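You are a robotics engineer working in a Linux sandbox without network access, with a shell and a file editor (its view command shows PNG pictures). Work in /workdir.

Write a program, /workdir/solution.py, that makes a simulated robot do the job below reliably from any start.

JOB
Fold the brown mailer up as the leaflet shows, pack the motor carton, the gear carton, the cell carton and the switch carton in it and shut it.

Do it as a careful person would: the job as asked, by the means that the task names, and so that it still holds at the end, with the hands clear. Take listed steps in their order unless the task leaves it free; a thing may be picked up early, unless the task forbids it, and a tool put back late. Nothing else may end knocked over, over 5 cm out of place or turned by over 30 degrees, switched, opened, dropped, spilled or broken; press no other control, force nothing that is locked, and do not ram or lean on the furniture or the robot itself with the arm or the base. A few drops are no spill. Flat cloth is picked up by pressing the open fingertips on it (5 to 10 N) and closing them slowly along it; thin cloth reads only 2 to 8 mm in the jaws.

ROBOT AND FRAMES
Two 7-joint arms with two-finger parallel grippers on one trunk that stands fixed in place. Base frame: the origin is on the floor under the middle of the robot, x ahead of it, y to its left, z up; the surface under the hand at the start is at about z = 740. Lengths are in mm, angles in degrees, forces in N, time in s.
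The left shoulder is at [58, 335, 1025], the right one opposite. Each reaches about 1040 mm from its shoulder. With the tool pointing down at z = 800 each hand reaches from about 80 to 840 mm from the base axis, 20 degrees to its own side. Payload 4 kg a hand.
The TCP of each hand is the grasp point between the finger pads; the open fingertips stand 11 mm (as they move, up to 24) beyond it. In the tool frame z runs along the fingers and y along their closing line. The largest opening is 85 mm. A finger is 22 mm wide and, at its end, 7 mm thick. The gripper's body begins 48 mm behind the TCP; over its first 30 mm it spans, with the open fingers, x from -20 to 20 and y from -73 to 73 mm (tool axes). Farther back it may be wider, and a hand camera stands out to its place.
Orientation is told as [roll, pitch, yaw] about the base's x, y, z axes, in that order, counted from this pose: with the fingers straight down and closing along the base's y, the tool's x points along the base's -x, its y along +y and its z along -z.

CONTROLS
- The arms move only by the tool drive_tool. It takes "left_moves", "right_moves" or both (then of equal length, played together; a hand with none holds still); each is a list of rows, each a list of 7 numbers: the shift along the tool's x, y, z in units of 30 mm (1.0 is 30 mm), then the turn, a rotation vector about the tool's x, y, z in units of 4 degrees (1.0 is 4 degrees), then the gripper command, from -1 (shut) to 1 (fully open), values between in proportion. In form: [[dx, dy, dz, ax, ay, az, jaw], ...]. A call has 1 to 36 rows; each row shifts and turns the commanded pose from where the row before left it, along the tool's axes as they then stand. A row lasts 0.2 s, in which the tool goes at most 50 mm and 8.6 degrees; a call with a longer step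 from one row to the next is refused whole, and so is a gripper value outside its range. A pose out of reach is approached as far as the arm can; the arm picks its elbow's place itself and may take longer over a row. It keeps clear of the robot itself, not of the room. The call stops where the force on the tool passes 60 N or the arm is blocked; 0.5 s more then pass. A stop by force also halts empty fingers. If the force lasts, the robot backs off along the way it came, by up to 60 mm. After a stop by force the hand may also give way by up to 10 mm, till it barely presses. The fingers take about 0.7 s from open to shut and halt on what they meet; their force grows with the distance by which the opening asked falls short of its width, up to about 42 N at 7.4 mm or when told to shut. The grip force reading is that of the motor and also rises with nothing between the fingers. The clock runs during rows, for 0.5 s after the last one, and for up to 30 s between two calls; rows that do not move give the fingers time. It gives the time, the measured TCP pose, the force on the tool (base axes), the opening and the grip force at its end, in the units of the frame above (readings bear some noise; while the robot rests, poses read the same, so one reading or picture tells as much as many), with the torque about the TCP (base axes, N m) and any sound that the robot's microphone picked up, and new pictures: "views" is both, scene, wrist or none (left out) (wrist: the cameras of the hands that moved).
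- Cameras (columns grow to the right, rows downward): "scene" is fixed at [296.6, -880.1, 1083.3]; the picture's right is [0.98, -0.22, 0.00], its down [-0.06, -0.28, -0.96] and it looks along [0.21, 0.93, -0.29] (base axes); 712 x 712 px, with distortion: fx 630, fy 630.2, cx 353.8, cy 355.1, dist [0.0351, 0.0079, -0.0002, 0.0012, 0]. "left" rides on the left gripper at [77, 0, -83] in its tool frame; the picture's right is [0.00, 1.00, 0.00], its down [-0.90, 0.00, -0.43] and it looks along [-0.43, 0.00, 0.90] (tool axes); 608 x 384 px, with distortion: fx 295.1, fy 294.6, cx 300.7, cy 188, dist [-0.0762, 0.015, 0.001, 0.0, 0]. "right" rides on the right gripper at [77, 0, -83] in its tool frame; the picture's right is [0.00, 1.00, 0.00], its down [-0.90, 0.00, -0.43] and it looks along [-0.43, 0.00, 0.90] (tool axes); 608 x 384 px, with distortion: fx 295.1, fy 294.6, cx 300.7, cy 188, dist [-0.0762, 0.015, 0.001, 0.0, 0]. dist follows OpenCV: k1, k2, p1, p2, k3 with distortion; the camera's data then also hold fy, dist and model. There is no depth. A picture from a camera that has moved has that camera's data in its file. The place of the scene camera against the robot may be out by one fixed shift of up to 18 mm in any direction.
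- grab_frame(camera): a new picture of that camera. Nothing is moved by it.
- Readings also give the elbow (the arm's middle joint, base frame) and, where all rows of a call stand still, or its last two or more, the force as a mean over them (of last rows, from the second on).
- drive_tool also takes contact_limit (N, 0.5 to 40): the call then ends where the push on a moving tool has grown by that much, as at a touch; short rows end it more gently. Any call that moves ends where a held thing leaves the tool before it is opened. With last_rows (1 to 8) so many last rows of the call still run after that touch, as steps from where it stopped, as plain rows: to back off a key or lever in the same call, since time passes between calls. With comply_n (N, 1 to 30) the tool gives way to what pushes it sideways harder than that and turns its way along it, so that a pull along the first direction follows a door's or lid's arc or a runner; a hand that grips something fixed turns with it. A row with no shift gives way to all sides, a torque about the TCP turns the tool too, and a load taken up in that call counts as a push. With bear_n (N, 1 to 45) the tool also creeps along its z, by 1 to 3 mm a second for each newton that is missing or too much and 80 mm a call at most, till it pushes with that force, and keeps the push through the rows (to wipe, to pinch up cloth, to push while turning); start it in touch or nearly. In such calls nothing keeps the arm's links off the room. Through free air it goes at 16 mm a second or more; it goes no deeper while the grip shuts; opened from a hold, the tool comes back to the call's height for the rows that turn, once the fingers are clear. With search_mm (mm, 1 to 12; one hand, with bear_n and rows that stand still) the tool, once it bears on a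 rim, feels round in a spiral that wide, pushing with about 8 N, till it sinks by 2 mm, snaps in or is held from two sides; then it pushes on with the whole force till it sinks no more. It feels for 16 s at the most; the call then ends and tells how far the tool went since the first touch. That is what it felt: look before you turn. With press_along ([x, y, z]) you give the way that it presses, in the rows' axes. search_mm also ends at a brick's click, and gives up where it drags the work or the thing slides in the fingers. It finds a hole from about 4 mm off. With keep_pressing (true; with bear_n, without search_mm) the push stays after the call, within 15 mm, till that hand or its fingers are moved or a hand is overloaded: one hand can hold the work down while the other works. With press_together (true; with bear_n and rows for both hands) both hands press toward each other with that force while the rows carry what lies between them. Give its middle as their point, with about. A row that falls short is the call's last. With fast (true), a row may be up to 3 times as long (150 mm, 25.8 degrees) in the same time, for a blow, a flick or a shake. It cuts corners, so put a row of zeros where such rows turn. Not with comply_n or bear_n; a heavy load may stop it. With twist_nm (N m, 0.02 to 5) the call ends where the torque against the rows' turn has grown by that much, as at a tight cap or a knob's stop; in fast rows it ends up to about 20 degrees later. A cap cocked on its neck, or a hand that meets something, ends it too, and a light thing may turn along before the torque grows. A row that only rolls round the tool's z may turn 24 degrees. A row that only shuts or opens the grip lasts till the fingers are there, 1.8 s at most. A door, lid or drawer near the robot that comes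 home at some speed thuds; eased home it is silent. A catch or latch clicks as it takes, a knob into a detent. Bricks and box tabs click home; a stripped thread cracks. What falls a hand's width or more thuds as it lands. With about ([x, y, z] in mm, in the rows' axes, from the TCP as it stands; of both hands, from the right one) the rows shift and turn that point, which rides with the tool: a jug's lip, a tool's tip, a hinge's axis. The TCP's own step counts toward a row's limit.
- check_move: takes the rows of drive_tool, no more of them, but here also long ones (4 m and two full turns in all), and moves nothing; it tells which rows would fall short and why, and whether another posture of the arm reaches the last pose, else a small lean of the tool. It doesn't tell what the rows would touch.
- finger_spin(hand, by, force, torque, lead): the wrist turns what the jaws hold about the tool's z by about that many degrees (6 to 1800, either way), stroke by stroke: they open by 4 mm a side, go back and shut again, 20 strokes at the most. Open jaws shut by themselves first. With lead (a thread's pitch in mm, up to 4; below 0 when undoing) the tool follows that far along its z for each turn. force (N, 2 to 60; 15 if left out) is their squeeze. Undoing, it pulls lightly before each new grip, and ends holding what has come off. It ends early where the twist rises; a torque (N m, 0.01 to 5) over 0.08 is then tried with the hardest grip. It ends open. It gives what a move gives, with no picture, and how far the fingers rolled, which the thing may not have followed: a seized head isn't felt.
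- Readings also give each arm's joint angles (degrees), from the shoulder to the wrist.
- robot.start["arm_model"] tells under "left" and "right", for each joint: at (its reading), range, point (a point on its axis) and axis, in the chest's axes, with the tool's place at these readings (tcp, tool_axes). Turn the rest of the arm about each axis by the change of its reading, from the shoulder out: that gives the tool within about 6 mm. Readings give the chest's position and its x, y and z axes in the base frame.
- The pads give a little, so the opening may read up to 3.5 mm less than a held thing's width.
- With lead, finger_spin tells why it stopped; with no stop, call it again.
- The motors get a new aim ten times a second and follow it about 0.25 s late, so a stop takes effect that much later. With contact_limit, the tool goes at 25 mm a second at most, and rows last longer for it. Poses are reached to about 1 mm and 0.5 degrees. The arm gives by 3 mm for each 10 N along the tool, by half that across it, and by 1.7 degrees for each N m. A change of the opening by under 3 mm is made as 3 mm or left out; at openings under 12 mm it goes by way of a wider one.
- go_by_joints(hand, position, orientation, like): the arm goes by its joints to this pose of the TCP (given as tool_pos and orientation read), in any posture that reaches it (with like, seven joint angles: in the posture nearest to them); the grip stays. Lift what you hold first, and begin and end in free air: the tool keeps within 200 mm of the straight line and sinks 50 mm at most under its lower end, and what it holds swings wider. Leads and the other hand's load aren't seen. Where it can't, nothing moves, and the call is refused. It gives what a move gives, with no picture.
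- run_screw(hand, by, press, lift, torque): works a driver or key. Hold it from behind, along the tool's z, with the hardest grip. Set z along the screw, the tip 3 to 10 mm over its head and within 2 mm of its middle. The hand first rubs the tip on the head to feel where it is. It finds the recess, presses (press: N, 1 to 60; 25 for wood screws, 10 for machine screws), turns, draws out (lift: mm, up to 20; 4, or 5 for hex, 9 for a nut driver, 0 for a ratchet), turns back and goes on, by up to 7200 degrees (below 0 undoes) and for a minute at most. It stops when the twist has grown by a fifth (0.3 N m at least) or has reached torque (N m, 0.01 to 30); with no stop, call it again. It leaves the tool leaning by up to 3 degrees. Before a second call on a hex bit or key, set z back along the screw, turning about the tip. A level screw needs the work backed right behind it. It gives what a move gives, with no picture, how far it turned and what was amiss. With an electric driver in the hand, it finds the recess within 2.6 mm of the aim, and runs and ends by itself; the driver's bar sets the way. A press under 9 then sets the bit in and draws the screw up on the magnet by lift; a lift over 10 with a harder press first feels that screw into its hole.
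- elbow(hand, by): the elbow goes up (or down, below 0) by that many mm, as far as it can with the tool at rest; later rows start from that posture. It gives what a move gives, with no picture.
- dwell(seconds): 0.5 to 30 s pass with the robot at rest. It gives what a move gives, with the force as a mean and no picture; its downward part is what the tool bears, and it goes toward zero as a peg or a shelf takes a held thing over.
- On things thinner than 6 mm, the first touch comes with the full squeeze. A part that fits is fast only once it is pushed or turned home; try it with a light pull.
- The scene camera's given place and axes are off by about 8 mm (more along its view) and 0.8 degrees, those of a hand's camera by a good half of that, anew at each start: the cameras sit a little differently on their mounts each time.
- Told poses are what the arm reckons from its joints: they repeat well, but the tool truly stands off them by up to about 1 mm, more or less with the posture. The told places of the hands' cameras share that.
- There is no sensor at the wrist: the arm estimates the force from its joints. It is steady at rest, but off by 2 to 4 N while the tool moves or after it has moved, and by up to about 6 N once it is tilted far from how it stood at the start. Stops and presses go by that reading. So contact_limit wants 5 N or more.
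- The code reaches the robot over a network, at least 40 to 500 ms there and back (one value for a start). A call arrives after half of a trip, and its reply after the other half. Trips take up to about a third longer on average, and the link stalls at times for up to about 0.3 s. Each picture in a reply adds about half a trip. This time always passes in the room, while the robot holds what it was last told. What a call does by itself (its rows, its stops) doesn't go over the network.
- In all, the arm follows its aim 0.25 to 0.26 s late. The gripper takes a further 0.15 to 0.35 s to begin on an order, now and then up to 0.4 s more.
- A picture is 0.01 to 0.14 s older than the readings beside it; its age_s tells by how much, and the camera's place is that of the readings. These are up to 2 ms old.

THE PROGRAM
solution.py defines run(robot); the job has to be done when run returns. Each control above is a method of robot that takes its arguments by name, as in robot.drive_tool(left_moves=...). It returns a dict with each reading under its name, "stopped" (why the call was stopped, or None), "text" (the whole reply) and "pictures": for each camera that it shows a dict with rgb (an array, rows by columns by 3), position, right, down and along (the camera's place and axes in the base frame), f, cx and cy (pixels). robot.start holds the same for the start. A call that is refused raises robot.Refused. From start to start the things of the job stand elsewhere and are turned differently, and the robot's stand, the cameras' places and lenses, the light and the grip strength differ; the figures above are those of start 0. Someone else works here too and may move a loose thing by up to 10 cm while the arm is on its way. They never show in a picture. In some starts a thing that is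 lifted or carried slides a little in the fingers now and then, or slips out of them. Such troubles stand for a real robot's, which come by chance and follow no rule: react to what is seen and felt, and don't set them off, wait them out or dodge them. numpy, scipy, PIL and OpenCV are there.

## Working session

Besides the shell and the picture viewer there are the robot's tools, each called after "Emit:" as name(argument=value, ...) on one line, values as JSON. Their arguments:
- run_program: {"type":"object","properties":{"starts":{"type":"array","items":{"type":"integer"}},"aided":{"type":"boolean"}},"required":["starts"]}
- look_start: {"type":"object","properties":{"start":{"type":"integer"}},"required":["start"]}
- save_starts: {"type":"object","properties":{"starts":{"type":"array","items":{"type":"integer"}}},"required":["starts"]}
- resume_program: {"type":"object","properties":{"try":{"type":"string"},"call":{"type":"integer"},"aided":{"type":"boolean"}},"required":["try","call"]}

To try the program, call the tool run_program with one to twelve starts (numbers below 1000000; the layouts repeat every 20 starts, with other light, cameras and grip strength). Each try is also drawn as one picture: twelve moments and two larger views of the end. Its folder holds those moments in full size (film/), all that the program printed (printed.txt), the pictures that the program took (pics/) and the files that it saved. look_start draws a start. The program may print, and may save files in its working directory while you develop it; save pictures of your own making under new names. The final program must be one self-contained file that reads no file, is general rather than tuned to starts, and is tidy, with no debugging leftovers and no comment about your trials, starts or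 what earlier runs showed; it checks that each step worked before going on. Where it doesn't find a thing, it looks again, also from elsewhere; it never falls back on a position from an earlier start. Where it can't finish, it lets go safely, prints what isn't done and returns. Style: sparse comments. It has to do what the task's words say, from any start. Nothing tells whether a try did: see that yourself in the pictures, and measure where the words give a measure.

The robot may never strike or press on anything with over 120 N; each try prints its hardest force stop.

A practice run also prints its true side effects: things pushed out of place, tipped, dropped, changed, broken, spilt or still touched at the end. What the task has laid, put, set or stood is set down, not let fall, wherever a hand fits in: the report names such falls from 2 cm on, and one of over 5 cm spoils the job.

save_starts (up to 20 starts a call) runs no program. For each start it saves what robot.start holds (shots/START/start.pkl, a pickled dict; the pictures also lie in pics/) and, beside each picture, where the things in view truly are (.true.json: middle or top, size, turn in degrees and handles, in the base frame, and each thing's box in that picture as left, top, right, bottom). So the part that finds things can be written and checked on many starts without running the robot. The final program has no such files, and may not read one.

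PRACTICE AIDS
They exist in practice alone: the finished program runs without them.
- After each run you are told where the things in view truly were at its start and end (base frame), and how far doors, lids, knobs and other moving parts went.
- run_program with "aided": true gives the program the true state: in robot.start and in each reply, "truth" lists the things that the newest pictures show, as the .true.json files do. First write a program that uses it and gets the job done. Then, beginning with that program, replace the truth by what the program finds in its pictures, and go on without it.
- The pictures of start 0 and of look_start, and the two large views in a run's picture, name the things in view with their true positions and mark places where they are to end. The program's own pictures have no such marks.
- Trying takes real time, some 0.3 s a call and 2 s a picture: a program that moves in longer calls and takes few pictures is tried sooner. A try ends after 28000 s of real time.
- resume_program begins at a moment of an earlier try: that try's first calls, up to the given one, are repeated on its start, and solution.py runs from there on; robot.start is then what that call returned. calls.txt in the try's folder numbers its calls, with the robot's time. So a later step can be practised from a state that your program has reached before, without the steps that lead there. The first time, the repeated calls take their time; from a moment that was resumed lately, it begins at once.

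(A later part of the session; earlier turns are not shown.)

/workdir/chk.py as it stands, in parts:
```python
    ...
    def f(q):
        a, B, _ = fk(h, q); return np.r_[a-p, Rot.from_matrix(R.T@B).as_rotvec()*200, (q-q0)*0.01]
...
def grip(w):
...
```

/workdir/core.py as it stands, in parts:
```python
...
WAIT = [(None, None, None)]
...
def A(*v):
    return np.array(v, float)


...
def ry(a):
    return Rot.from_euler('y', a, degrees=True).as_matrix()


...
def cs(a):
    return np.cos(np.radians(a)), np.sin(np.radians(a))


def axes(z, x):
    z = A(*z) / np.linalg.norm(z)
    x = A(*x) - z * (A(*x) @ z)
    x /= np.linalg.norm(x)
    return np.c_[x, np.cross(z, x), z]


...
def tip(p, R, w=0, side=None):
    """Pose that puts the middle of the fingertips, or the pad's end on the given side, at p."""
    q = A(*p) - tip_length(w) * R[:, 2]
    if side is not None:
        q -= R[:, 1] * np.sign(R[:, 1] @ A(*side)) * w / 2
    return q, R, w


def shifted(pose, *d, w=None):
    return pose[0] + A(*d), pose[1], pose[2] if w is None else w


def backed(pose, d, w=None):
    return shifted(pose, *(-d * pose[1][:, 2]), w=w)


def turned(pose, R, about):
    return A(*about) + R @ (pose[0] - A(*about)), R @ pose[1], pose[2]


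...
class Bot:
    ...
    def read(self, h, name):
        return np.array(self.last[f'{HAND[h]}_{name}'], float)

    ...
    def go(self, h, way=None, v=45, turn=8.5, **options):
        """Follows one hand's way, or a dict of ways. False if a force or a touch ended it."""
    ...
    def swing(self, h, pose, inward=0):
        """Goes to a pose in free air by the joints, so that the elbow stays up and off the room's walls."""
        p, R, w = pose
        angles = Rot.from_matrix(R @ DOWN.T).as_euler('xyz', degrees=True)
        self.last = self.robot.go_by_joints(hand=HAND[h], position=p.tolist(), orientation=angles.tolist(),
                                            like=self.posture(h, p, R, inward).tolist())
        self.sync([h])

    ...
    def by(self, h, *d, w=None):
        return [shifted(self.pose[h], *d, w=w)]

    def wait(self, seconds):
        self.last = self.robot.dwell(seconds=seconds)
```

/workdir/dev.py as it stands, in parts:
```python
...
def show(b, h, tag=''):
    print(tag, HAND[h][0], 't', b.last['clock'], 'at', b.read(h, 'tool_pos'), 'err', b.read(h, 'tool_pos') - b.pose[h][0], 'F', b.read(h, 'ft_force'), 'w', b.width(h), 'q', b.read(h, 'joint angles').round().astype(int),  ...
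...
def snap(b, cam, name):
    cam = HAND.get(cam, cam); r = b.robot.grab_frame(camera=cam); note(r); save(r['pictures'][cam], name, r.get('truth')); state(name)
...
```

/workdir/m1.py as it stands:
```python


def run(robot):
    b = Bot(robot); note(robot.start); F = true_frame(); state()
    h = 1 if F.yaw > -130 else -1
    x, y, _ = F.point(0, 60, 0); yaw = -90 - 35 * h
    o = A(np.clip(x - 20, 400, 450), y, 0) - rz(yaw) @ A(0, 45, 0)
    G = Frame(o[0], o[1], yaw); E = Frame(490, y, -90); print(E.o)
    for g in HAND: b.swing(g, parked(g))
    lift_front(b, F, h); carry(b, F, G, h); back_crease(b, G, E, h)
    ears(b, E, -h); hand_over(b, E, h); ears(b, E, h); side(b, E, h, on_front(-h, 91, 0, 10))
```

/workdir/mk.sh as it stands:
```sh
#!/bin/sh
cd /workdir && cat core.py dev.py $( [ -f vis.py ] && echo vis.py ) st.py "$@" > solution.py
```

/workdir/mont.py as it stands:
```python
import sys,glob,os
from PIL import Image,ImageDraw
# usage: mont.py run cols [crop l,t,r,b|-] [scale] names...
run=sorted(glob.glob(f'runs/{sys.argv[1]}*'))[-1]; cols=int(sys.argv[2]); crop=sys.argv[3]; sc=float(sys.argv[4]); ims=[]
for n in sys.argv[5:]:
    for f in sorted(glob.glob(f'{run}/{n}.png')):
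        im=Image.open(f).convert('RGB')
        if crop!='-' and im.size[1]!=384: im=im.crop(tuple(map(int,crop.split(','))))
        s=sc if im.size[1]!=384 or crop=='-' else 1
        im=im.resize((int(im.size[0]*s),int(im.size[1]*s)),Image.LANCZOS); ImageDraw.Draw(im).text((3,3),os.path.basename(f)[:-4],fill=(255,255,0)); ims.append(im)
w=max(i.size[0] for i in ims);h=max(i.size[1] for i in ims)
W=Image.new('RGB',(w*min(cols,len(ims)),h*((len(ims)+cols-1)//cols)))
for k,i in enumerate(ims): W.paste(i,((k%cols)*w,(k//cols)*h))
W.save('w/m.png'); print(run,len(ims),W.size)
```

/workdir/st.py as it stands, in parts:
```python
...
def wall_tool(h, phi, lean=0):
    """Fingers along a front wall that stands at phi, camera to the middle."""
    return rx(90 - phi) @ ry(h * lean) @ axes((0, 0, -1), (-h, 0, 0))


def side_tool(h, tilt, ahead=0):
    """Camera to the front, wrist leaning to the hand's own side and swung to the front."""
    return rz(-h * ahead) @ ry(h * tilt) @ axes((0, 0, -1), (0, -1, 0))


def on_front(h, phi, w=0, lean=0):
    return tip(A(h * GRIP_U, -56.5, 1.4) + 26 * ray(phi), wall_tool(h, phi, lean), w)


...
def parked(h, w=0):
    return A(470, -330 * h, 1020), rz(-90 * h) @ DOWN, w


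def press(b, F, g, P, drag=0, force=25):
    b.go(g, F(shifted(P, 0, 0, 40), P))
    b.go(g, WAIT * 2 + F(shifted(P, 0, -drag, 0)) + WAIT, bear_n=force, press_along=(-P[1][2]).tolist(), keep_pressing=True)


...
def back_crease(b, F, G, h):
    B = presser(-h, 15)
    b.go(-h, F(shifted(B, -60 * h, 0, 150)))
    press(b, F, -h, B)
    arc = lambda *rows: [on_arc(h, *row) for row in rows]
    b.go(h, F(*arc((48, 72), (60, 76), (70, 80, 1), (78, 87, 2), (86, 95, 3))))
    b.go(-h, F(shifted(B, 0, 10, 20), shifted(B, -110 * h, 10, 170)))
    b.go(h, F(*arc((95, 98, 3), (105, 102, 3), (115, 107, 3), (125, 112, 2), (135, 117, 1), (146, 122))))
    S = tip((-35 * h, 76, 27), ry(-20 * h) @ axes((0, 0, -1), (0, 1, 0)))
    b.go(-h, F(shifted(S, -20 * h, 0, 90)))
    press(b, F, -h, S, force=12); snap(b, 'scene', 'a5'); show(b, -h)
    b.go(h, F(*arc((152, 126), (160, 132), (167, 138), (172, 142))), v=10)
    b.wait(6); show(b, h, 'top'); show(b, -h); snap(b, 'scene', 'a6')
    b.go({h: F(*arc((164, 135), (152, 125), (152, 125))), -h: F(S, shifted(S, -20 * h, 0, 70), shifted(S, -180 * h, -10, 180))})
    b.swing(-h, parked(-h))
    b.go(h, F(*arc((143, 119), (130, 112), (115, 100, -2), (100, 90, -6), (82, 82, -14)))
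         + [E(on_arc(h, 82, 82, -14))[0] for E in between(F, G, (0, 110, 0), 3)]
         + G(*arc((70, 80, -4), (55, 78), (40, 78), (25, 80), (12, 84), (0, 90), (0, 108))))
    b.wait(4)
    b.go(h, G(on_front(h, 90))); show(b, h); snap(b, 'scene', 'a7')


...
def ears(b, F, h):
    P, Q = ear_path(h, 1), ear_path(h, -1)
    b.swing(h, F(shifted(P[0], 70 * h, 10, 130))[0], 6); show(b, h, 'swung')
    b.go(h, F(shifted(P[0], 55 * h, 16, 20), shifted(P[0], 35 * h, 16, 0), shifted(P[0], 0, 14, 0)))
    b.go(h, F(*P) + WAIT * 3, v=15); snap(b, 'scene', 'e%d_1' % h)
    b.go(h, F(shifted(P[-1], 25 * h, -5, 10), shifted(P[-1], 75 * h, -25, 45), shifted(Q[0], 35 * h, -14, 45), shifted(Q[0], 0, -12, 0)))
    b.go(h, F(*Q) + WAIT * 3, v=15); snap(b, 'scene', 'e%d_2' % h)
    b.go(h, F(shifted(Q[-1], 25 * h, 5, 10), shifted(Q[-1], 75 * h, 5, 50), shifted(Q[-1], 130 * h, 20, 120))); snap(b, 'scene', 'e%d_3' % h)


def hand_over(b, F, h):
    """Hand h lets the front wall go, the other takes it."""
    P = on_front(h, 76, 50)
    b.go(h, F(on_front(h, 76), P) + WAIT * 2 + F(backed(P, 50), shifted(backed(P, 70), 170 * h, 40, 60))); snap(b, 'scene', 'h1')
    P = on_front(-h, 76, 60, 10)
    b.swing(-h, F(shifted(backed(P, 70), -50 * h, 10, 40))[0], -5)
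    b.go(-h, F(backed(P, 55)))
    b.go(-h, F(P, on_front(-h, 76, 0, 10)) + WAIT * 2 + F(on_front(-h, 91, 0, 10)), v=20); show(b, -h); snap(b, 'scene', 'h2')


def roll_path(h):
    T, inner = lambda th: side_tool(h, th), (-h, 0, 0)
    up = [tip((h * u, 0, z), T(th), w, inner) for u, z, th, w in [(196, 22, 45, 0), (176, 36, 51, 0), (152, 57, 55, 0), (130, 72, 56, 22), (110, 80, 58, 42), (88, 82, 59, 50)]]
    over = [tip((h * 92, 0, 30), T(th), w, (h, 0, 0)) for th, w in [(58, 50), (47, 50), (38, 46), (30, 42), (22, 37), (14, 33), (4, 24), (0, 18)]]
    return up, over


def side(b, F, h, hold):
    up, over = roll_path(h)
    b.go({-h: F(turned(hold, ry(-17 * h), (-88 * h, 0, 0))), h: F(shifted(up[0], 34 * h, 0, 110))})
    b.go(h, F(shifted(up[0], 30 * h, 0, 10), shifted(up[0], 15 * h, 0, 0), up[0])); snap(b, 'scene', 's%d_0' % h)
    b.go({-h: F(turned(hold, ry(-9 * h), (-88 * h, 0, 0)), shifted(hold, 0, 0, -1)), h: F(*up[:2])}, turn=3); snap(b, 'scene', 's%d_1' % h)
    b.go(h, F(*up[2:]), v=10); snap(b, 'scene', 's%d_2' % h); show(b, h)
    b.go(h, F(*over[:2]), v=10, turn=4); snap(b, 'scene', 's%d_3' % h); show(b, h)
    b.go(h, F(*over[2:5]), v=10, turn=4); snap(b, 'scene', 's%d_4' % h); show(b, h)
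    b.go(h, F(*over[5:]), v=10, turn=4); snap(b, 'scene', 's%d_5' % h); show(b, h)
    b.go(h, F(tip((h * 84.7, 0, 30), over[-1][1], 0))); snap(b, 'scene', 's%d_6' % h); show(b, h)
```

```bash
cd /workdir; head -12 runs/021_start14/printed.txt; python mont.py 021 4 200,170,500,470 1.2 a5 a6 a7 e1_1
```

```text
    [558.0, -33.0, 741.0] -95.0 0 
[490.  -38.2 740. ]
lifted r t 19.8 at [605.3 -68.3 927. ] err [-0.1  1.   3.6] F [-2.8 -0.4  6.4] w 59.8 q [25 43 -4 65  5 68 56] el -216.0
pinch r t 24.6 at [500.3 -84.2 846.9] err [ 5.3  1.5 -0.9] F [ 6.6  2.9 -0.4] w 3.1 q [ 46  32  12 111  24  22  27] el -172.0
   a5 [500.0, -76.0, 780.0] -124.0 142 bw=138 fw=-18 low=-2 l=4 row=-2
 l t 49.6 at [499.  -22.3 788.2] err [0. 0. 0.] F [-3.4  3.1 11.4] w 0.0 q [ 34  52  10  80 -34  56  29] el 152.0
top r t 59.5 at [ 555.9 -182.   796.4] err [ 5.7 -2.8  8.4] F [ 5.  -4.1 15.8] w 2.8 q [ -2  78  -9  37 -22 108  53] el -353.0
 l t 59.5 at [504.  -24.6 804.9] err [ 5.  -2.3 16.7] F [ 4.7 -2.6 12.6] w 0.0 q [ 34  50  11  79 -34  58  28] el 155.0
   a6 [513.0, -85.0, 776.0] -125.0 175 bw=142 fw=-42 lbe=-10 l=43
 r t 78.9 at [434.2 -95.9 790. ] err [ 0.7  0.3 -1.6] F [ 0.4  0.2 -2.1] w 2.8 q [ 27  39  -7 106   7  36  51] el -217.0
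   a7 [491.0, -43.0, 747.0] -90.0 4 bw=70 fw=86 lbe=-10 l=20
swung l t 91.9 at [568.1 169.9 910.7] err [0. 0. 0.] F [ 0.6  1.  -1.4] w 0.0 q [   6   39   19   98  -65   68 -138] el 310.0
runs/021_start14 4 (1440, 360)
```

View /workdir/w/m.png

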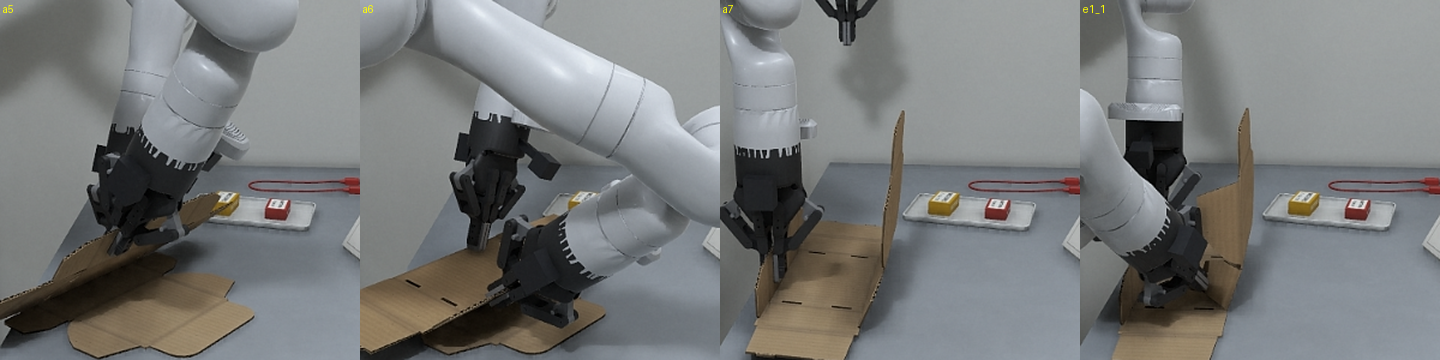

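```bash
cd /workdir
python - <<'E'
s=open('st.py').read()
a=s.index("    S = tip((-35 * h, 76, 27)"); e=s.index("    b.go(h, F(*arc((143")
s=s[:a]+'''    b.swing(-h, parked(-h))
    b.wait(2); show(b, h, 'top'); snap(b, 'scene', 'a6')
'''+s[e:]
s=s.replace("arc((143, 119), (130, 112)","arc((130, 112)")
s+='''

def on_side(h, u=85, z=14, w=0):
    return tip((h * u, 10, z), axes((0, *cs(-55)), (0, 1, 0)), w)


def square(b, F, h):
    """Hand h drags the back wall upright by its ear and bears on both ears; the other clamps the far ears' tips."""
    P = tip((90 * h, 13, 66), wall_tool(h, 90, 8), 70)
    b.swing(h, F(shifted(P, 90 * h, -40, 90))[0], -5)
    b.go(h, F(shifted(P, 0, -15, 40)))
    press(b, F, h, P, 20, 14); snap(b, 'scene', 'q1'); show(b, h)
    P = on_front(-h, 91, 50, 10)
    b.go(-h, F(P) + WAIT * 2 + F(backed(P, 60), shifted(backed(P, 80), -60 * h, 0, 20))); snap(b, 'scene', 'q2')
    P = on_side(-h, 95, w=70)
    b.swing(-h, F(shifted(P, -30 * h, -50, 130))[0], -5)
    b.go(-h, F(shifted(P, 0, -25, 70), P))
    b.go(-h, F(on_side(-h, 90, w=40), on_side(-h, w=20), on_side(-h)) + WAIT * 3, v=5); snap(b, 'scene', 'q3'); show(b, -h)
    b.go(h, b.by(h, 0, 0, 20) + b.by(h, *(F.M @ A(100 * h, -40, 90)))); snap(b, 'scene', 'q4')
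'''
s=s.replace('''    b.go({-h: F(turned(hold, ry(-17 * h), (-88 * h, 0, 0))), h: F(shifted(up[0], 34 * h, 0, 110))})''','''    b.swing(h, F(shifted(up[0], 10 * h, 0, 120))[0], 6)
    b.go({-h: F(turned(hold, ry(-17 * h), (-88 * h, 0, 0))), h: F(shifted(up[0], 34 * h, 0, 110))})''')
s=s.replace("shifted(P[0], 55 * h, 16, 20), shifted","shifted(P[0], 55 * h, 16, 20), shifted")
open('st.py','w').write(s)
s=open('m1.py').read()
s=s.replace("side(b, E, h, on_front(-h, 91, 0, 10))","square(b, E, h); side(b, E, h, on_side(-h))")
open('m1.py','w').write(s)
E
./mk.sh m1.py; python mock.py 14 10 7 2>&1 | tail -8; cat mock.py | head -70
```

```text
start 14 [490.  -38.2 740. ]
[31 hands 15] [32 hands 16] [33 hands 3] [34 hands 2] time 133
start 10 [490.  -79.5 740. ]
[7r j6=4] [9r j6=11] [14l ik6] [23r j6=10] [31 hands 15] [32 hands 16] [33 hands 3] [34 hands 2] time 135
start 7 [490.  -43.1 740. ]
[1r j6=2] [2r j6=-5] [3r j6=-5] [8r j6=1] [25r j6=3] [31 hands 16] [32 hands 17] [33 hands 4] [34 hands 2] [38r el449] [40r el438] time 138
import sys, pickle, numpy as np, importlib.util
from scipy.spatial.transform import Rotation as Rot
import chk
R0=np.diag([-1.,1,-1])
class Mock:
    class Refused(Exception): pass
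    def __init__(s, n=14):
        s.start=pickle.load(open(f'/workdir/shots/{n}/start.pkl','rb')); s.s=dict(s.start); s.t=0; s.q={h:s.s[h+'_joint angles'] for h in('left','right')}; s.n=0; s.log=[]
        s.P={h:(np.array(s.s[h+'_tool_pos']),Rot.from_euler('xyz',s.s[h+'_orientation'],degrees=True).as_matrix()@R0,85) for h in s.q}
    def drive_tool(s, **k):
        s.n+=1; n=0; w={}
        for h in s.q:
            rows=k.get(h+'_moves')
            if not rows: continue
            p,R,g=s.P[h]; n=len(rows); worst=0; el=0; j6=999; jump=0
            for r in rows:
                r=np.array(r); assert np.linalg.norm(r[:3])*30<=(150 if k.get('fast') else 50) and np.linalg.norm(r[3:6])*4<=(25.8 if k.get('fast') else 8.6),r
                p=p+R@r[:3]*30; R=R@Rot.from_rotvec(r[3:6]*4,degrees=True).as_matrix(); q,e=chk.track(h,p,R,s.q[h]); jump=float(max(jump,np.abs(q-s.q[h]).max())); s.q[h]=q; el=max(el,abs(chk.fk(h,q)[2][3][1])); worst=float(max(worst,e)); j6=float(min(j6,q[5])); g=(r[6]+1)*42.5
                s.log.append((s.n,h,p,R,g)); w.setdefault(h,[]).append((p,R,g))
            s.P[h]=(p,R,g); s.s.update({h+'_tool_pos':p.round(1).tolist(),h+'_orientation':Rot.from_matrix(R@R0.T).as_euler('xyz',degrees=True).tolist(),h+'_joint angles':s.q[h].tolist(),h+'_grip_width':round(g,1)})
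            if worst>1 or j6<12 or jump>30 or el>420: print(f'[{s.n}{h[0]}',*([f'ik{worst:.0f}']*(worst>1)+[f'j6={j6:.0f}']*(j6<12)+[f'jump{jump:.0f}']*(jump>30)+[f'el{el:.0f}']*int(el>420)),end='] ')
        d=999
        for i in range(n):
            Q=[w[h][i] if h in w else s.P[h] for h in s.q]
            if np.linalg.norm(Q[0][0]-Q[1][0])<330:
                X=[np.vstack(list(chk.grip(g).values()))[::7]@R.T+p for p,R,g in Q]; d=min(d,chk.cKDTree(X[0]).query(X[1],distance_upper_bound=30)[0].min())
        if d<20: print(f'[{s.n} hands {d:.0f}]',end=' ')
        s.t+=0.2*n+0.8; s.s['clock']=round(s.t,1); return dict(s.s)
    def go_by_joints(s, hand, position, orientation, like):
        h=hand; p=np.array(position); R=Rot.from_euler('xyz',orientation,degrees=True).as_matrix()@R0; s.q[h],e=chk.track(h,p,R,like); (e>1 or np.abs(s.q[h]-like).max()>12) and print('[swing',h[0],np.round(like),round(e),end='] '); s.P[h]=(p,R,s.P[h][2]); s.t+=3
        s.s.update({h+'_tool_pos':position,h+'_orientation':orientation}); return dict(s.s)
    def elbow(s, hand, by): return dict(s.s)
    def dwell(s, seconds): s.t+=seconds; return dict(s.s)
    def grab_frame(s, camera): return dict(s.s)
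if __name__=='__main__':
    import json
    for n in map(int,sys.argv[1:] or [14]):
        sp=importlib.util.spec_from_file_location('sol','solution.py'); m=importlib.util.module_from_spec(sp); sp.loader.exec_module(m)
        m.snap=m.show=m.state=lambda *a:None; r=Mock(n); r.start['truth']=list(pickle.load(open('w/lay.pkl','rb'))[n].values()); print('start',n,end=' '); m.run(r); print('time',round(r.t))
```

```bash
cd /workdir; sed -n 1,60p chk.py; python - <<'E'
s=open('/workdir/mock.py').read()
s=s.replace("""X=[np.vstack(list(chk.grip(g).values()))[::7]@R.T+p for p,R,g in Q]; d=min(d,chk.cKDTree(X[0]).query(X[1],distance_upper_bound=30)[0].min())""",
"""X=[np.vstack(list(chk.grip(g).values()))[::7]@R.T+p for p,R,g in Q]; N=[np.concatenate([[k]*len(v) for k,v in chk.grip(g).items()])[::7] for p,R,g in Q]; D,I=chk.cKDTree(X[0]).query(X[1],distance_upper_bound=30); j=D.argmin()
                if D[j]<d: d=D[j]; who=f'row{i} L{N[0][I[j]]} R{N[1][j]}'""").replace("hands {d:.0f}]","hands {d:.0f} {who}]")
s=s.replace("s.n+=1; n=0; w={}","s.n+=1; n=0; w={}; f=sys._getframe(3 if sys._getframe(3).f_code.co_name not in ('press','run') else 3); s.at=f'{f.f_code.co_name}:{f.f_lineno}'")
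s=s.replace("print(f'[{s.n}{h[0]}'","print(f'[{s.at} {h[0]}'").replace("print(f'[{s.n} hands","print(f'[{s.at} hands")
open('/workdir/mock.py','w').write(s)
E
python mock.py 14
```

```text
import numpy as np, pickle, cv2
from scipy.spatial.transform import Rotation as Rot
from scipy.spatial import cKDTree
from scipy.optimize import least_squares
from lib import A, rx, ry, rz, R0
AM = pickle.load(open('/workdir/shots/14/start.pkl','rb'))['arm_model']; CH = A(0,0,1024.8)
def fk(h, q):
    m = AM[h]; R = np.eye(3); t = np.zeros(3); pts=[]
    for i in range(7):
        p = np.array(m['point'][i]); pts.append(R@p+t+CH)
        Q = Rot.from_rotvec(np.array(m['axis'][i])*np.radians(q[i]-m['at'][i])).as_matrix()
        t = t + R@(p-Q@p); R = R@Q
    return R@np.array(m['tcp'])+t+CH, R@np.array(m['tool_axes']).T, pts
def ik(h, p, R, q0=None, margin=3):
    m = AM[h]; q0 = np.array(m['at'] if q0 is None else q0, float); rg = np.array(m['range']); lo, hi = rg[:,0]+margin, rg[:,1]-margin
    q0 = np.clip(q0, lo+.1, hi-.1)
    def f(q):
        a, B, _ = fk(h, q); return np.r_[a-p, Rot.from_matrix(R.T@B).as_rotvec()*200, (q-q0)*0.01]
    r = least_squares(f, q0, bounds=(lo,hi), max_nfev=60)
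    return r.x, np.linalg.norm(r.fun[:6])
def prism(poly, x0, x1, s=2.5):
    poly = cv2.convexHull(np.array(poly,np.float32))[:,0].astype(float); out=[]
    for a,b in zip(poly, np.roll(poly,-1,0)):
        for t in np.linspace(0,1,int(np.linalg.norm(b-a)/s)+2)[:-1]:
            for x in np.linspace(x0,x1,int((x1-x0)/s)+2): out.append((x,*(a+(b-a)*t)))
    lo,hi=poly.min(0),poly.max(0)
    for y in np.arange(lo[0],hi[0],s*1.5):
        for z in np.arange(lo[1],hi[1],s*1.5):
            if cv2.pointPolygonTest(poly.astype(np.float32),(float(y),float(z)),False)>=0: out+= [(x0,y,z),(x1,y,z)]
    return np.array(out)
circ=lambda c,r:[(c[0]+r*np.cos(t),c[1]+r*np.sin(t)) for t in np.linspace(0,6.283,9)[:-1]]
rect=lambda a,b,c,d:[(a,c),(b,c),(b,d),(a,d)]
def cyl(r,z0,z1,s=4): return np.array([(r*np.cos(t),r*np.sin(t),z) for t in np.arange(0,6.283,s/r) for z in np.arange(z0,z1+.1,s)])
_G={}
def tiplen(w):
    return 60.9+np.sqrt(57.5**2-(w/2+7.5-13.2)**2)+44.5-138.4
def grip(w):
    w=round(w)
    if w in _G: return _G[w]
    h=w/2; yj=h+7.5; th=np.arccos((yj-13.2)/57.5); zj=60.9+57.5*np.sin(th); d=th-np.radians(49.9)
    de=(30.6+31.5*np.cos(d)+3.8*np.sin(d),54.9+31.5*np.sin(d)-3.8*np.cos(d))
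    P={'pad':prism([(h,zj+44.5),(h+6,zj+44.5),(h+13,zj+39),(h+14,zj+7),(h,zj+7)],-11,11,2),
       'link':np.vstack([prism(circ((yj,zj),6)+circ((yj+18,zj-6.5),6)+circ(de,7)+circ((30.6,54.9),7),-14,14),prism(circ((13.2,60.9),6)+circ((yj,zj),6),-19.5,19.5)])}
    for k in P: P[k]=np.vstack([P[k],P[k]*[1,-1,1]])
    P['base']=np.vstack([prism(rect(-38,38,45,75),-24,24,3),cyl(38,0,55)]); P['wrist']=np.vstack([cyl(46,-170,0,6),prism(rect(-45,45,-35,-10),0,78,6)])
    P['cam']=np.vstack([prism(rect(-22,22,25,66),58,102,4),prism(rect(-8,8,10,40),35,70,4)]); P['box']=prism(rect(-20,20,22,68),-57,-33,3)
    _G[w]={k:v-[0,0,138.4] for k,v in P.items()}; return _G[w]
def T(R=np.eye(3),t=(0,0,0)):
    M=np.eye(4); M[:3,:3]=R; M[:3,3]=t; return M
def hinge(p,ax,a):
    R=Rot.from_rotvec(np.array(ax,float)*np.radians(a)).as_matrix(); p=np.array(p,float); return T(R,p-R@p)
def panels(J, base=np.eye(4)):
    g=lambda k:J.get(k,0); F=base@T(t=(0,0,1.4)); P={'floor':(F,rect(-88,88,-56.5,56.5))}
    f=F@hinge((0,-56.5,0),(-1,0,0),g('f')); b=F@hinge((0,56.5,0),(1,0,0),g('b')); l=b@hinge((0,114.7,0),(1,0,0),g('l'))
    P['f']=(f,rect(-85,85,-113.5,-56.5)); P['b']=(b,rect(-85,85,56.5,114.7)); P['l']=(l,rect(-77.2,77.2,114.7,224.4))
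    P['t']=(l@hinge((0,224.4,0),(1,0,0),g('t')),rect(-73,73,224.4,275.5))
    for s,n in((1,'R'),(-1,'L')):
        m=lambda q:[(s*a,c) for a,c in q]; ear=[(85,58.5),(139,58.5),(139,98),(112,112),(85,113)]
        P['fe'+n]=(f@hinge((85*s,0,0),(0,-s,0),g('fe'+n)),m([(a,-c) for a,c in ear])); P['be'+n]=(b@hinge((85*s,0,0),(0,-s,0),g('be'+n)),m(ear))
        P['w'+n]=(l@hinge((77.2*s,0,0),(0,-s,0),g('w'+n)),m([(77.2,117),(100,130),(115,147),(127,168),(127,203),(77.2,220)]))
start 14 [490.  -38.2 740. ]
[go:138 hands 15 row2 Lwrist Rcam] [go:138 hands 16 row0 Lwrist Rcam] [go:138 hands 3 row2 Lcam Rcam] [go:138 hands 2 row3 Lcam Rcam] time 133
```

```bash
cd /workdir; sed -i 's/on_front(-h, 76, 60, 10)/on_front(-h, 76, 60, 25)/; s/on_front(-h, 76, 0, 10)/on_front(-h, 76, 0, 25)/; s/on_front(-h, 91, 0, 10)/on_front(-h, 91, 0, 25)/; s/on_front(-h, 91, 50, 10)/on_front(-h, 91, 50, 25)/; s/wall_tool(h, 90, 8), 70/wall_tool(h, 90, 6), 70/' st.py
sed -i "s/f=sys._getframe(3 if .* else 3)/f=sys._getframe(4)/" mock.py
./mk.sh m1.py; python mock.py 14 10 7
```

```text
start 14 [490.  -38.2 740. ]
[hand_over:333 l j6=-2] [hand_over:334 l j6=-11] [press:262 hands 13 row2 Lcam Rcam] [square:368 hands 13 row0 Lcam Rcam] time 133
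start 10 [490.  -79.5 740. ]
[lift_front:274 r j6=4] [carry:287 r j6=11] [back_crease:296 l ik6] [hand_over:330 r j6=10] [hand_over:333 l j6=-0] [hand_over:334 l j6=-7] [press:262 hands 13 row2 Lcam Rcam] [square:368 hands 13 row0 Lcam Rcam] time 135
start 7 [490.  -43.1 740. ]
[lift_front:268 r j6=2] [press:261 r j6=-5] [press:262 r j6=-5] [carry:285 r j6=1] [hand_over:333 r j6=-0] [hand_over:334 r j6=-16 el431] [press:262 hands 13 row2 Lcam Rcam] [square:368 hands 14 row0 Lcam Rcam] [side:347 r el449] [side:349 r el438] time 138
```

Emit:
run_program(starts=[14], aided=true)

```text
start 14: the program ran to its end; ended at 208 s after 78 calls; force stops 0; side effects: kit mailer right front ear is still touched; kit mailer left front ear is still touched; kit mailer right back ear is still touched; kit mailer left back ear is still touched; kit mailer right inner is still touched; picture: runs/022_start14/film.png
truly, at the start (base frame, mm): brown mailer middle [558.0, -33.0, 741.0], turned -95.0 degrees; motor carton middle [634.0, 253.0, 755.0], turned -105.0 degrees; brown mailer inside top [562.0, -33.0, 743.0], turned -95.0 degrees; gear carton middle [632.0, -413.0, 754.0], turned -84.0 degrees; cell carton middle [544.0, -423.0, 753.0], turned -88.0 degrees; switch carton middle [720.0, 237.0, 753.0], turned -101.0 degrees; brown mailer left inner wall middle [573.0, 148.0, 741.0], turned to 0.0 degrees (shut 90.0, open 0.0); brown mailer left wall top middle [571.0, 116.0, 741.0], turned to 0.0 degrees (shut 90.0, open 0.0); brown mailer left front ear middle [483.0, 84.0, 741.0], turned to -0.0 degrees (shut 90.0, open 0.0); brown mailer left outer wall middle [568.0, 84.0, 741.0], turned to -0.0 degrees (shut 90.0, open 0.0); brown mailer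 right inner wall middle [543.0, -214.0, 741.0], turned to 0.0 degrees (shut 90.0, open 0.0); brown mailer right wall top middle [545.0, -182.0, 741.0], turned to 0.0 degrees (shut 90.0, open 0.0); brown mailer left back ear middle [651.0, 70.0, 741.0], turned to 0.0 degrees (shut 90.0, open 0.0); brown mailer right front ear middle [465.0, -135.0, 741.0], turned to -0.0 degrees (shut 90.0, open 0.0); brown mailer right outer wall middle [548.0, -150.0, 741.0], turned to -0.0 degrees (shut 90.0, open 0.0); white kit tray middle [677.0, 245.0, 745.0], turned -101.0 degrees
truly, at the end (base frame, mm): brown mailer middle [490.0, -37.0, 741.0], turned -90.0 degrees; motor carton middle [634.0, 253.0, 755.0], turned -105.0 degrees; brown mailer inside top [494.0, -37.0, 743.0], turned -90.0 degrees; gear carton middle [632.0, -413.0, 754.0], turned -84.0 degrees; cell carton middle [544.0, -423.0, 753.0], turned -88.0 degrees; switch carton middle [720.0, 237.0, 753.0], turned -101.0 degrees; brown mailer left front ear middle [459.0, 48.0, 769.0], turned to 90.2 degrees (shut 90.0, open 0.0); brown mailer left back ear middle [521.0, 48.0, 769.0], turned to 90.2 degrees (shut 90.0, open 0.0); brown mailer right back ear middle [521.0, -123.0, 769.0], turned to 89.1 degrees (shut 90.0, open 0.0); brown mailer right front ear middle [459.0, -123.0, 769.0], turned to 89.1 degrees (shut 90.0, open 0.0); brown mailer left outer wall middle [490.0, 80.0, 744.0], turned to 4.5 degrees (shut 90.0, open 0.0); brown mailer right inner wall middle [490.0, -152.0, 758.0], turned to 6.2 degrees (shut 90.0, open 0.0); brown mailer right outer wall middle [490.0, -155.0, 742.0], turned to 0.6 degrees (shut 90.0, open 0.0); brown mailer left wall top middle [490.0, 112.0, 746.0], turned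 to 0.5 degrees (shut 90.0, open 0.0); brown mailer right wall top middle [490.0, -181.0, 744.0], turned to 147.0 degrees (shut 90.0, open 0.0); brown mailer right lid wing middle [547.0, -135.0, 855.0], turned to -1.4 degrees (shut 90.0, open 0.0)
truly, parts that move: brown mailer left inner wall turns from 90 (shut) to 0 (open) degrees: 0 at the start, 0 to 0.1 on the way, 0.1 at the end; brown mailer left wall top turns from 90 (shut) to 0 (open) degrees: 0 at the start, 0 to 0.5 on the way, 0.5 at the end; brown mailer left front ear turns from 90 (shut) to 0 (open) degrees: -0 at the start, -0 to 140.2 on the way, 90.2 at the end; brown mailer left outer wall turns from 90 (shut) to 0 (open) degrees: -0 at the start, -0 to 16.7 on the way, 4.5 at the end; brown mailer right inner wall turns from 90 (shut) to 0 (open) degrees: 0 at the start, 0 to 13.3 on the way, 6.2 at the end; brown mailer right wall top turns from 90 (shut) to 0 (open) degrees: 0 at the start, 0 to 147.4 on the way, 147 at the end; brown mailer left back ear turns from 90 (shut) to 0 (open) degrees: 0 at the start, 0 to 123.9 on the way, 90.2 at the end; brown mailer right front ear turns from 90 (shut) to 0 (open) degrees: -0 at the start, -0 to 146.8 on the way, 89.1 at the end
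 3.3] w 3.1 q [ 12  41 -17 112 -34  21  96] el 277.0
   h2 [492.0, -41.0, 742.0] -90.0 0 bw=72 fw=90 lbe=66 lfe=34
swung r t 124.5 at [ 568.  -246.1  911.3] err [0. 0. 0.] F [ 0.8  1.3 -1.1] w 49.7 q [   5   43   34   95  -66   81 -131] el -310.0
   e1_1 [492.0, -40.0, 742.0] -89.0 0 bw=77 fw=90 lbe=66 lfe=31 rbe=133
   e1_2 [492.0, -40.0, 742.0] -90.0 0 bw=77 fw=90 lbe=66 lfe=30 rbe=71 rfe=147
   e1_3 [492.0, -41.0, 742.0] -90.0 0 bw=73 fw=90 lbe=66 lfe=30 rbe=71 rfe=147
   q1 [491.0, -41.0, 741.0] -90.0 0 bw=73 fw=90 lbe=66 lfe=27 rbe=72 rfe=79
 r t 153.5 at [ 486.6 -130.   811.7] err [0. 0. 0.] F [3.9 0.1 4.4] w 71.0 q [  9  39 -19 103  10  37  59] el -295.0
   q2 [492.0, -41.0, 741.0] -90.0 0 bw=90 fw=91 lbe=66 lfe=50 l=-7 rbe=73 rfe=79 rlw=-2
   q3 [491.0, -41.0, 742.0] -89.0 0 bw=90 fw=92 lbe=89 lfe=88 l=-7 rbe=74 rfe=82 rlw=-2
 l t 173.7 at [486.4  45.2 774.1] err [ 0.3 -1.6  0.3] F [ 2.5 -3.  -0.6] w 3.1 q [   8   70  -68  118  112   82 -130] el 286.0
STOP 175.6 stopped in row 3 (right hand): the held thing left the tool; the commanded pose is now the
   q4 [491.0, -38.0, 742.0] -90.0 0 bw=91 fw=91 lbe=90 lfe=90 rbe=74 rfe=82
   s1_0 [490.0, -34.0, 767.0] -90.0 17 bw=91 fw=91 lbe=90 lfe=90 low=17 rbe=74 rfe=82
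   s1_1 [490.0, -39.0, 745.0] -90.0 2 bw=91 fw=91 lbe=90 lfe=90 low=5 rbe=74 rfe=82 riw=13 row=7 rwt=29
   s1_2 [490.0, -37.0, 742.0] -90.0 0 bw=91 fw=91 lbe=90 lfe=90 low=4 rbe=72 rfe=79 riw=9 row=5 rwt=123
 r t 197.6 at [ 490.1 -157.3  812. ] err [ 0.1 -0.1  0.5] F [ 0.9 -2.  -0.7] w 50.0 q [   4   56   24  108  -78   82 -104] el -312.0
   s1_3 [490.0, -37.0, 742.0] -90.0 0 bw=91 fw=91 lbe=90 lfe=90 low=4 rbe=89 rfe=89 riw=7 rwt=147
 r t 200.1 at [ 490.7 -129.3  803.9] err [ 0.7 -0.6  1.2] F [-0.9 -0.6  0.7] w 50.0 q [  14   51   27  111  -79   70 -112] el -254.0
   s1_4 [490.0, -37.0, 742.0] -90.0 0 bw=91 fw=91 lbe=90 lfe=90 low=4 rbe=88 rfe=88 riw=6 rwt=146
 r t 203.1 at [ 490.7 -122.4  799.4] err [ 0.7 -0.7  1.1] F [-0.6 -1.7  1.3] w 36.8 q [  37   44   38  109  -66   54 -138] el -157.0
   s1_5 [490.0, -37.0, 742.0] -90.0 0 bw=91 fw=91 lbe=90 lfe=90 low=4 rbe=88 rfe=88 riw=6 rwt=146
 r t 206.0 at [ 490.7 -121.3  795.1] err [ 0.7 -0.1  0.7] F [-1.  -0.2 -0.9] w 17.8 q [  56   50   51  100  -47   54 -166] el -65.0
   s1_6 [490.0, -37.0, 741.0] -90.0 0 bw=91 fw=91 lbe=90 lfe=90 low=4 rbe=89 rfe=89 riw=6 rwt=147
 r t 208.0 at [ 490.3 -123.1  795.4] err [ 0.3 -0.2  1.2] F [-0.6  0.6 -0.2] w 3.1 q [  56   49   51  100  -47   54 -166] el -66.0
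```

```bash
cd /workdir
python - <<'E'
s=open('st.py').read()
s=s[:s.index("def hand_over")]+'''def hand_over(b, F, h):
    """Hand h lets the front wall go, the other takes it."""
    P = on_front(h, 76, 50)
    b.go(h, F(on_front(h, 76), P) + WAIT * 2 + F(backed(P, 50), shifted(backed(P, 70), 170 * h, 40, 60))); snap(b, 'scene', 'h1')
    P = on_front(-h, 76, 60, 10)
    b.swing(-h, F(shifted(backed(P, 70), -30 * h, 10, 50))[0], -5)
    b.go(-h, F(backed(P, 55)))
    b.go(-h, F(P, on_front(-h, 76, 0, 10)) + WAIT * 2 + F(on_front(-h, 91, 0, 10)), v=20); show(b, -h); snap(b, 'scene', 'h2')


def under_side(h, *rows):
    return [tip((h * u, 0, z), side_tool(h, tilt), w, (-h, 0, 0)) for u, z, tilt, w in rows]


def raise_side(b, F, h, lean):
    """The other hand tips the box by its front wall, hand h gets under the side and creases it."""
    hold = on_front(-h, 80, 0, lean)
    tipped = lambda a: turned(hold, ry(-a * h), (-88 * h, 0, 0))
    b.go({-h: F(hold, tipped(17)), h: F(*under_side(h, (230, 130, 45, 0)))})
    b.go(h, F(*under_side(h, (226, 32, 45, 0), (211, 22, 45, 0), (196, 22, 45, 0))))
    b.go({-h: F(tipped(9), shifted(hold, 0, 0, -1)), h: F(*under_side(h, (196, 22, 45, 0), (176, 36, 51, 0)))}, turn=3)
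    b.go(h, F(*under_side(h, (152, 57, 55, 0), (130, 70, 56, 0), (106, 74, 58, 0), (83, 72, 59, 0))) + WAIT * 8, v=12); snap(b, 'scene', 'r%d_1' % h)
    b.go(h, F(*under_side(h, (130, 68, 56, 0), (165, 52, 55, 0), (215, 57, 50, 0), (235, 140, 45, 0))))
    b.go(-h, F(on_front(-h, 89, 0, lean))); snap(b, 'scene', 'r%d_2' % h)


def on_side(h, u=85, z=22, w=0):
    return tip((h * u, 10, z), axes((0, *cs(-55)), (0, 1, 0)), w)


def square(b, F, h):
    """Hand h drags the back wall upright by its ear and bears on both ears; the other clamps the far ears' tips."""
    P = tip((88 * h, 19, 66), wall_tool(h, 90, 6), 64)
    b.swing(h, F(shifted(P, 40 * h, -20, 100))[0], -5)
    b.go(h, F(shifted(P, 0, -8, 40)))
    press(b, F, h, P, 20, 14); snap(b, 'scene', 'q1'); show(b, h)
    P = on_front(-h, 89, 50, 10)
    b.go(-h, F(P) + WAIT * 2 + F(shifted(backed(P, 45), 0, -10, 0), shifted(backed(P, 80), -60 * h, -20, 30))); snap(b, 'scene', 'q2')
    P = on_side(-h, 88, w=34)
    b.swing(-h, F(shifted(P, -30 * h, -50, 130))[0], -5)
    b.go(-h, F(shifted(P, 0, -25, 70), P))
    b.go(-h, F(on_side(-h, w=20), on_side(-h)) + WAIT * 3, v=5); snap(b, 'scene', 'q3'); show(b, -h)
    b.go(h, b.by(h, 0, 0, 20) + b.by(h, *(F.M @ A(60 * h, -30, 100)))); snap(b, 'scene', 'q4')


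def roll(b, F, h):
    over = [tip((h * 92, 0, 30), side_tool(h, th), w, (h, 0, 0)) for th, w in [(58, 50), (47, 50), (38, 46), (30, 42), (22, 37), (14, 33), (4, 24), (0, 18)]]
    b.swing(h, F(*under_side(h, (225, 150, 45, 0)))[0], 6)
    b.go(h, F(*under_side(h, (225, 60, 50, 0), (205, 42, 51, 0), (176, 40, 51, 0))))
    b.go(h, F(*under_side(h, (152, 57, 55, 0), (130, 72, 56, 22), (110, 80, 58, 42), (88, 82, 59, 50))), v=10); snap(b, 'scene', 's%d_2' % h); show(b, h)
    b.go(h, F(*over[:2]), v=10, turn=4); snap(b, 'scene', 's%d_3' % h); show(b, h)
    b.go(h, F(*over[2:5]), v=10, turn=4); snap(b, 'scene', 's%d_4' % h); show(b, h)
    b.go(h, F(*over[5:]), v=10, turn=4); snap(b, 'scene', 's%d_5' % h); show(b, h)
    b.go(h, F(tip((h * 84.7, 0, 30), over[-1][1], 0))); snap(b, 'scene', 's%d_6' % h); show(b, h)
    P = tip((h * 84.7, 0, 30), over[-1][1], 45)
    b.go(h, F(P) + WAIT * 2 + F(shifted(P, 0, 0, 50), shifted(P, 40 * h, -20, 130))); snap(b, 'scene', 's%d_7' % h)
'''
s=s.replace("shifted(Q[-1], 130 * h, 20, 120)","shifted(Q[-1], 130 * h, 20, 105)")
open('st.py','w').write(s)
s=open('m1.py').read()
s=s[:s.index("    ears(b, E, -h)")]+"    ears(b, E, -h); raise_side(b, E, -h, 0); hand_over(b, E, h); ears(b, E, h); raise_side(b, E, h, 10); square(b, E, h); roll(b, E, h)\n"
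open('m1.py','w').write(s)
E
./mk.sh m1.py; python mock.py 14 10 7
```

```text
start 14 [490.  -38.2 740. ]
[raise_side:345 r j6=5] [raise_side:347 r j6=7] [raise_side:345 l j6=-9] [raise_side:347 l j6=-0] [square:361 hands 15 row1 Lwrist Rcam] [press:261 hands 19 row0 Lwrist Rcam] [press:262 hands 15 row2 Lcam Rcam] [square:364 hands 11 row0 Lwrist Rcam] time 157
start 10 [490.  -79.5 740. ]
[lift_front:274 r j6=4] [carry:287 r j6=11] [back_crease:296 l ik6] [raise_side:345 r j6=5] [raise_side:347 r j6=7] [hand_over:330 r j6=10] [raise_side:349 r el436] [square:361 hands 15 row1 Lwrist Rcam] [press:261 hands 19 row0 Lwrist Rcam] [press:262 hands 15 row2 Lcam Rcam] [square:364 hands 11 row0 Lwrist Rcam] [swing l [  -5.   55.  -90.  121.   92.   80. -119.] 0] time 159
start 7 [490.  -43.1 740. ]
[lift_front:268 r j6=2] [press:261 r j6=-5] [press:262 r j6=-5] [carry:285 r j6=1] [raise_side:345 l j6=8] [raise_side:347 l j6=11] [hand_over:334 r j6=3] [raise_side:345 r j6=-2] [raise_side:347 r j6=0] [square:361 hands 17 row1 Lcam Rwrist] [press:262 hands 15 row2 Lcam Rcam] [square:364 hands 11 row0 Lcam Rwrist] time 163
```

Emit:
run_program(starts=[14], aided=true)

```text
start 14: the program ran to its end; ended at 227 s after 92 calls; force stops 0; side effects: kit mailer left front ear is still touched; kit mailer left back ear is still touched; picture: runs/023_start14/film.png
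truly, at the start (base frame, mm): brown mailer middle [558.0, -33.0, 741.0], turned -95.0 degrees; motor carton middle [634.0, 253.0, 755.0], turned -105.0 degrees; brown mailer inside top [562.0, -33.0, 743.0], turned -95.0 degrees; gear carton middle [632.0, -413.0, 754.0], turned -84.0 degrees; cell carton middle [544.0, -423.0, 753.0], turned -88.0 degrees; switch carton middle [720.0, 237.0, 753.0], turned -101.0 degrees; brown mailer left inner wall middle [573.0, 148.0, 741.0], turned to 0.0 degrees (shut 90.0, open 0.0); brown mailer left wall top middle [571.0, 116.0, 741.0], turned to 0.0 degrees (shut 90.0, open 0.0); brown mailer left front ear middle [483.0, 84.0, 741.0], turned to -0.0 degrees (shut 90.0, open 0.0); brown mailer left outer wall middle [568.0, 84.0, 741.0], turned to -0.0 degrees (shut 90.0, open 0.0); brown mailer right inner wall middle [543.0, -214.0, 741.0], turned to 0.0 degrees (shut 90.0, open 0.0); brown mailer right wall top middle [545.0, -182.0, 741.0], turned to 0.0 degrees (shut 90.0, open 0.0); brown mailer left back ear middle [651.0, 70.0, 741.0], turned to 0.0 degrees (shut 90.0, open 0.0); brown mailer right front ear middle [465.0, -135.0, 741.0], turned to -0.0 degrees (shut 90.0, open 0.0); brown mailer right outer wall middle [548.0, -150.0, 741.0], turned to -0.0 degrees (shut 90.0, open 0.0); white kit tray middle [677.0, 245.0, 745.0], turned -101.0 degrees
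truly, at the end (base frame, mm): brown mailer middle [492.0, -38.0, 742.0], turned -90.0 degrees; motor carton middle [634.0, 253.0, 755.0], turned -105.0 degrees; brown mailer inside top [496.0, -38.0, 743.0], turned -90.0 degrees; gear carton middle [632.0, -413.0, 754.0], turned -84.0 degrees; cell carton middle [544.0, -423.0, 753.0], turned -88.0 degrees; switch carton middle [720.0, 237.0, 753.0], turned -101.0 degrees; brown mailer left front ear middle [458.0, 46.0, 770.0], turned to 89.7 degrees (shut 90.0, open 0.0); brown mailer left outer wall middle [491.0, 73.0, 759.0], turned to 36.8 degrees (shut 90.0, open 0.0); brown mailer left back ear middle [525.0, 47.0, 771.0], turned to 89.8 degrees (shut 90.0, open 0.0); brown mailer left wall top middle [491.0, 99.0, 778.0], turned to 1.1 degrees (shut 90.0, open 0.0); brown mailer left inner wall middle [491.0, 124.0, 798.0], turned to 1.1 degrees (shut 90.0, open 0.0); brown mailer front wall middle [434.0, -39.0, 770.0], turned to 87.7 degrees (shut 90.0, open 0.0); brown mailer left lid wing middle [556.0, 60.0, 855.0], turned to 0.9 degrees (shut 90.0, open 0.0); brown mailer back wall middle [550.0, -38.0, 771.0], turned to 85.8 degrees (shut 90.0, open 0.0); brown mailer right lid wing middle [558.0, -136.0, 855.0], turned to -1.3 degrees (shut 90.0, open 0.0); brown mailer right inner wall middle [492.0, -141.0, 811.0], turned to 33.8 degrees (shut 90.0, open 0.0)
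truly, parts that move: brown mailer left inner wall turns from 90 (shut) to 0 (open) degrees: 0 at the start, 0 to 7.8 on the way, 1.1 at the end; brown mailer left wall top turns from 90 (shut) to 0 (open) degrees: 0 at the start, 0 to 8.7 on the way, 1.1 at the end; brown mailer left front ear turns from 90 (shut) to 0 (open) degrees: -0 at the start, -0 to 141.3 on the way, 89.7 at the end; brown mailer left outer wall turns from 90 (shut) to 0 (open) degrees: -0 at the start, -0 to 91.8 on the way, 36.8 at the end; brown mailer right inner wall turns from 90 (shut) to 0 (open) degrees: 0 at the start, 0 to 65 on the way, 33.8 at the end; brown mailer right wall top turns from 90 (shut) to 0 (open) degrees: 0 at the start, 0 to 98.6 on the way, 96.1 at the end; brown mailer left back ear turns from 90 (shut) to 0 (open) degrees: 0 at the start, 0 to 125.9 on the way, 89.8 at the end; brown mailer right front ear turns from 90 (shut) to 0 (open) degrees: -0 at the start, -0 to 146.9 on the way, 89.4 at the end
-309.0
   e1_1 [491.0, -43.0, 742.0] -90.0 0 bw=75 fw=90 lbe=67 lfe=86 low=40 rbe=138
   e1_2 [491.0, -42.0, 742.0] -90.0 0 bw=75 fw=90 lbe=67 lfe=86 low=40 rbe=74 rfe=147
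   e1_3 [491.0, -43.0, 742.0] -90.0 0 bw=72 fw=90 lbe=67 lfe=86 low=40 rbe=74 rfe=147
   r1_1 [492.0, -42.0, 742.0] -90.0 0 bw=72 fw=79 lbe=67 lfe=75 low=40 rbe=103 rfe=115 riw=6 row=94 rwt=11
   r1_2 [491.0, -42.0, 741.0] -90.0 0 bw=71 fw=88 lbe=67 lfe=83 low=39 rbe=103 rfe=84 row=94
   q1 [491.0, -42.0, 741.0] -90.0 0 bw=71 fw=88 lbe=67 lfe=83 low=37 rbe=76 rfe=82 row=31
 r t 178.2 at [ 493.8 -127.5  814.9] err [0. 0. 0.] F [ 4.  -0.6  8.5] w 64.8 q [  5  40 -25 101  18  39  52] el -312.0
   q2 [491.0, -42.0, 741.0] -90.0 0 bw=86 fw=88 lbe=67 lfe=83 low=37 l=-3 rbe=77 rfe=82 row=30
   q3 [491.0, -42.0, 742.0] -90.0 0 bw=86 fw=88 lbe=88 lfe=88 low=36 l=-3 rbe=77 rfe=82 row=30
 l t 194.0 at [485.9  44.4 782. ] err [-0.2 -2.4  0.2] F [ 1.7 -2.9 -0.2] w 3.1 q [   8   68  -67  118  110   81 -130] el 285.0
STOP 195.7 stopped in row 3 (right hand): the held thing left the tool; the commanded pose is now the
   q4 [492.0, -38.0, 742.0] -90.0 0 bw=86 fw=88 lbe=90 lfe=90 low=36 l=-3 rbe=77 rfe=82 row=30
   s1_2 [492.0, -38.0, 742.0] -90.0 0 bw=86 fw=88 lbe=90 lfe=90 low=36 l=-3 rbe=90 rfe=90 riw=2 row=90 rwt=4
 r t 212.6 at [ 490.1 -157.5  811.2] err [ 0.1 -0.3 -0.3] F [-1.4 -1.6 -0.7] w 50.8 q [   7   58   28  108  -80   85 -104] el -294.0
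   s1_3 [492.0, -36.0, 741.0] -90.0 0 bw=86 fw=88 lbe=91 lfe=91 low=37 l=-3 rbe=90 rfe=90 riw=9 row=90 rwt=66
 r t 215.1 at [ 489.8 -129.   803.8] err [-0.2 -0.3  1.1] F [-0.1 -1.2  1.5] w 51.1 q [  18   52   31  111  -81   73 -111] el -236.0
   s1_4 [492.0, -38.0, 741.0] -90.0 0 bw=86 fw=88 lbe=90 lfe=90 low=37 l=-3 rbe=90 rfe=90 riw=19 row=90 rwt=99
 r t 218.6 at [ 489.7 -121.1  799.9] err [-0.3  0.6  1.6] F [ 0.  -1.1  3.1] w 37.4 q [  40   46   43  109  -68   57 -137] el -140.0
   s1_5 [492.0, -39.0, 741.0] -90.0 0 bw=86 fw=88 lbe=90 lfe=89 low=37 l=-3 rbe=90 rfe=90 riw=60 row=90 rwt=98
 r t 221.3 at [ 490.1 -119.1  796.9] err [0.1 2.1 2.5] F [-0.3  1.2  3.1] w 19.2 q [  59   51   55  100  -50   56 -164] el -52.0
   s1_6 [492.0, -39.0, 741.0] -90.0 0 bw=86 fw=88 lbe=89 lfe=89 low=37 l=-3 rbe=89 rfe=89 riw=65 row=89 rwt=96
 r t 223.3 at [ 490.1 -120.5  797.3] err [0.1 2.4 3.1] F [0.3 2.  7.9] w 17.8 q [  58   51   54  101  -50   56 -163] el -55.0
   s1_7 [492.0, -38.0, 742.0] -90.0 0 bw=86 fw=88 lbe=90 lfe=90 low=37 l=-3 rbe=89 rfe=89 riw=34 row=89 rwt=96
```

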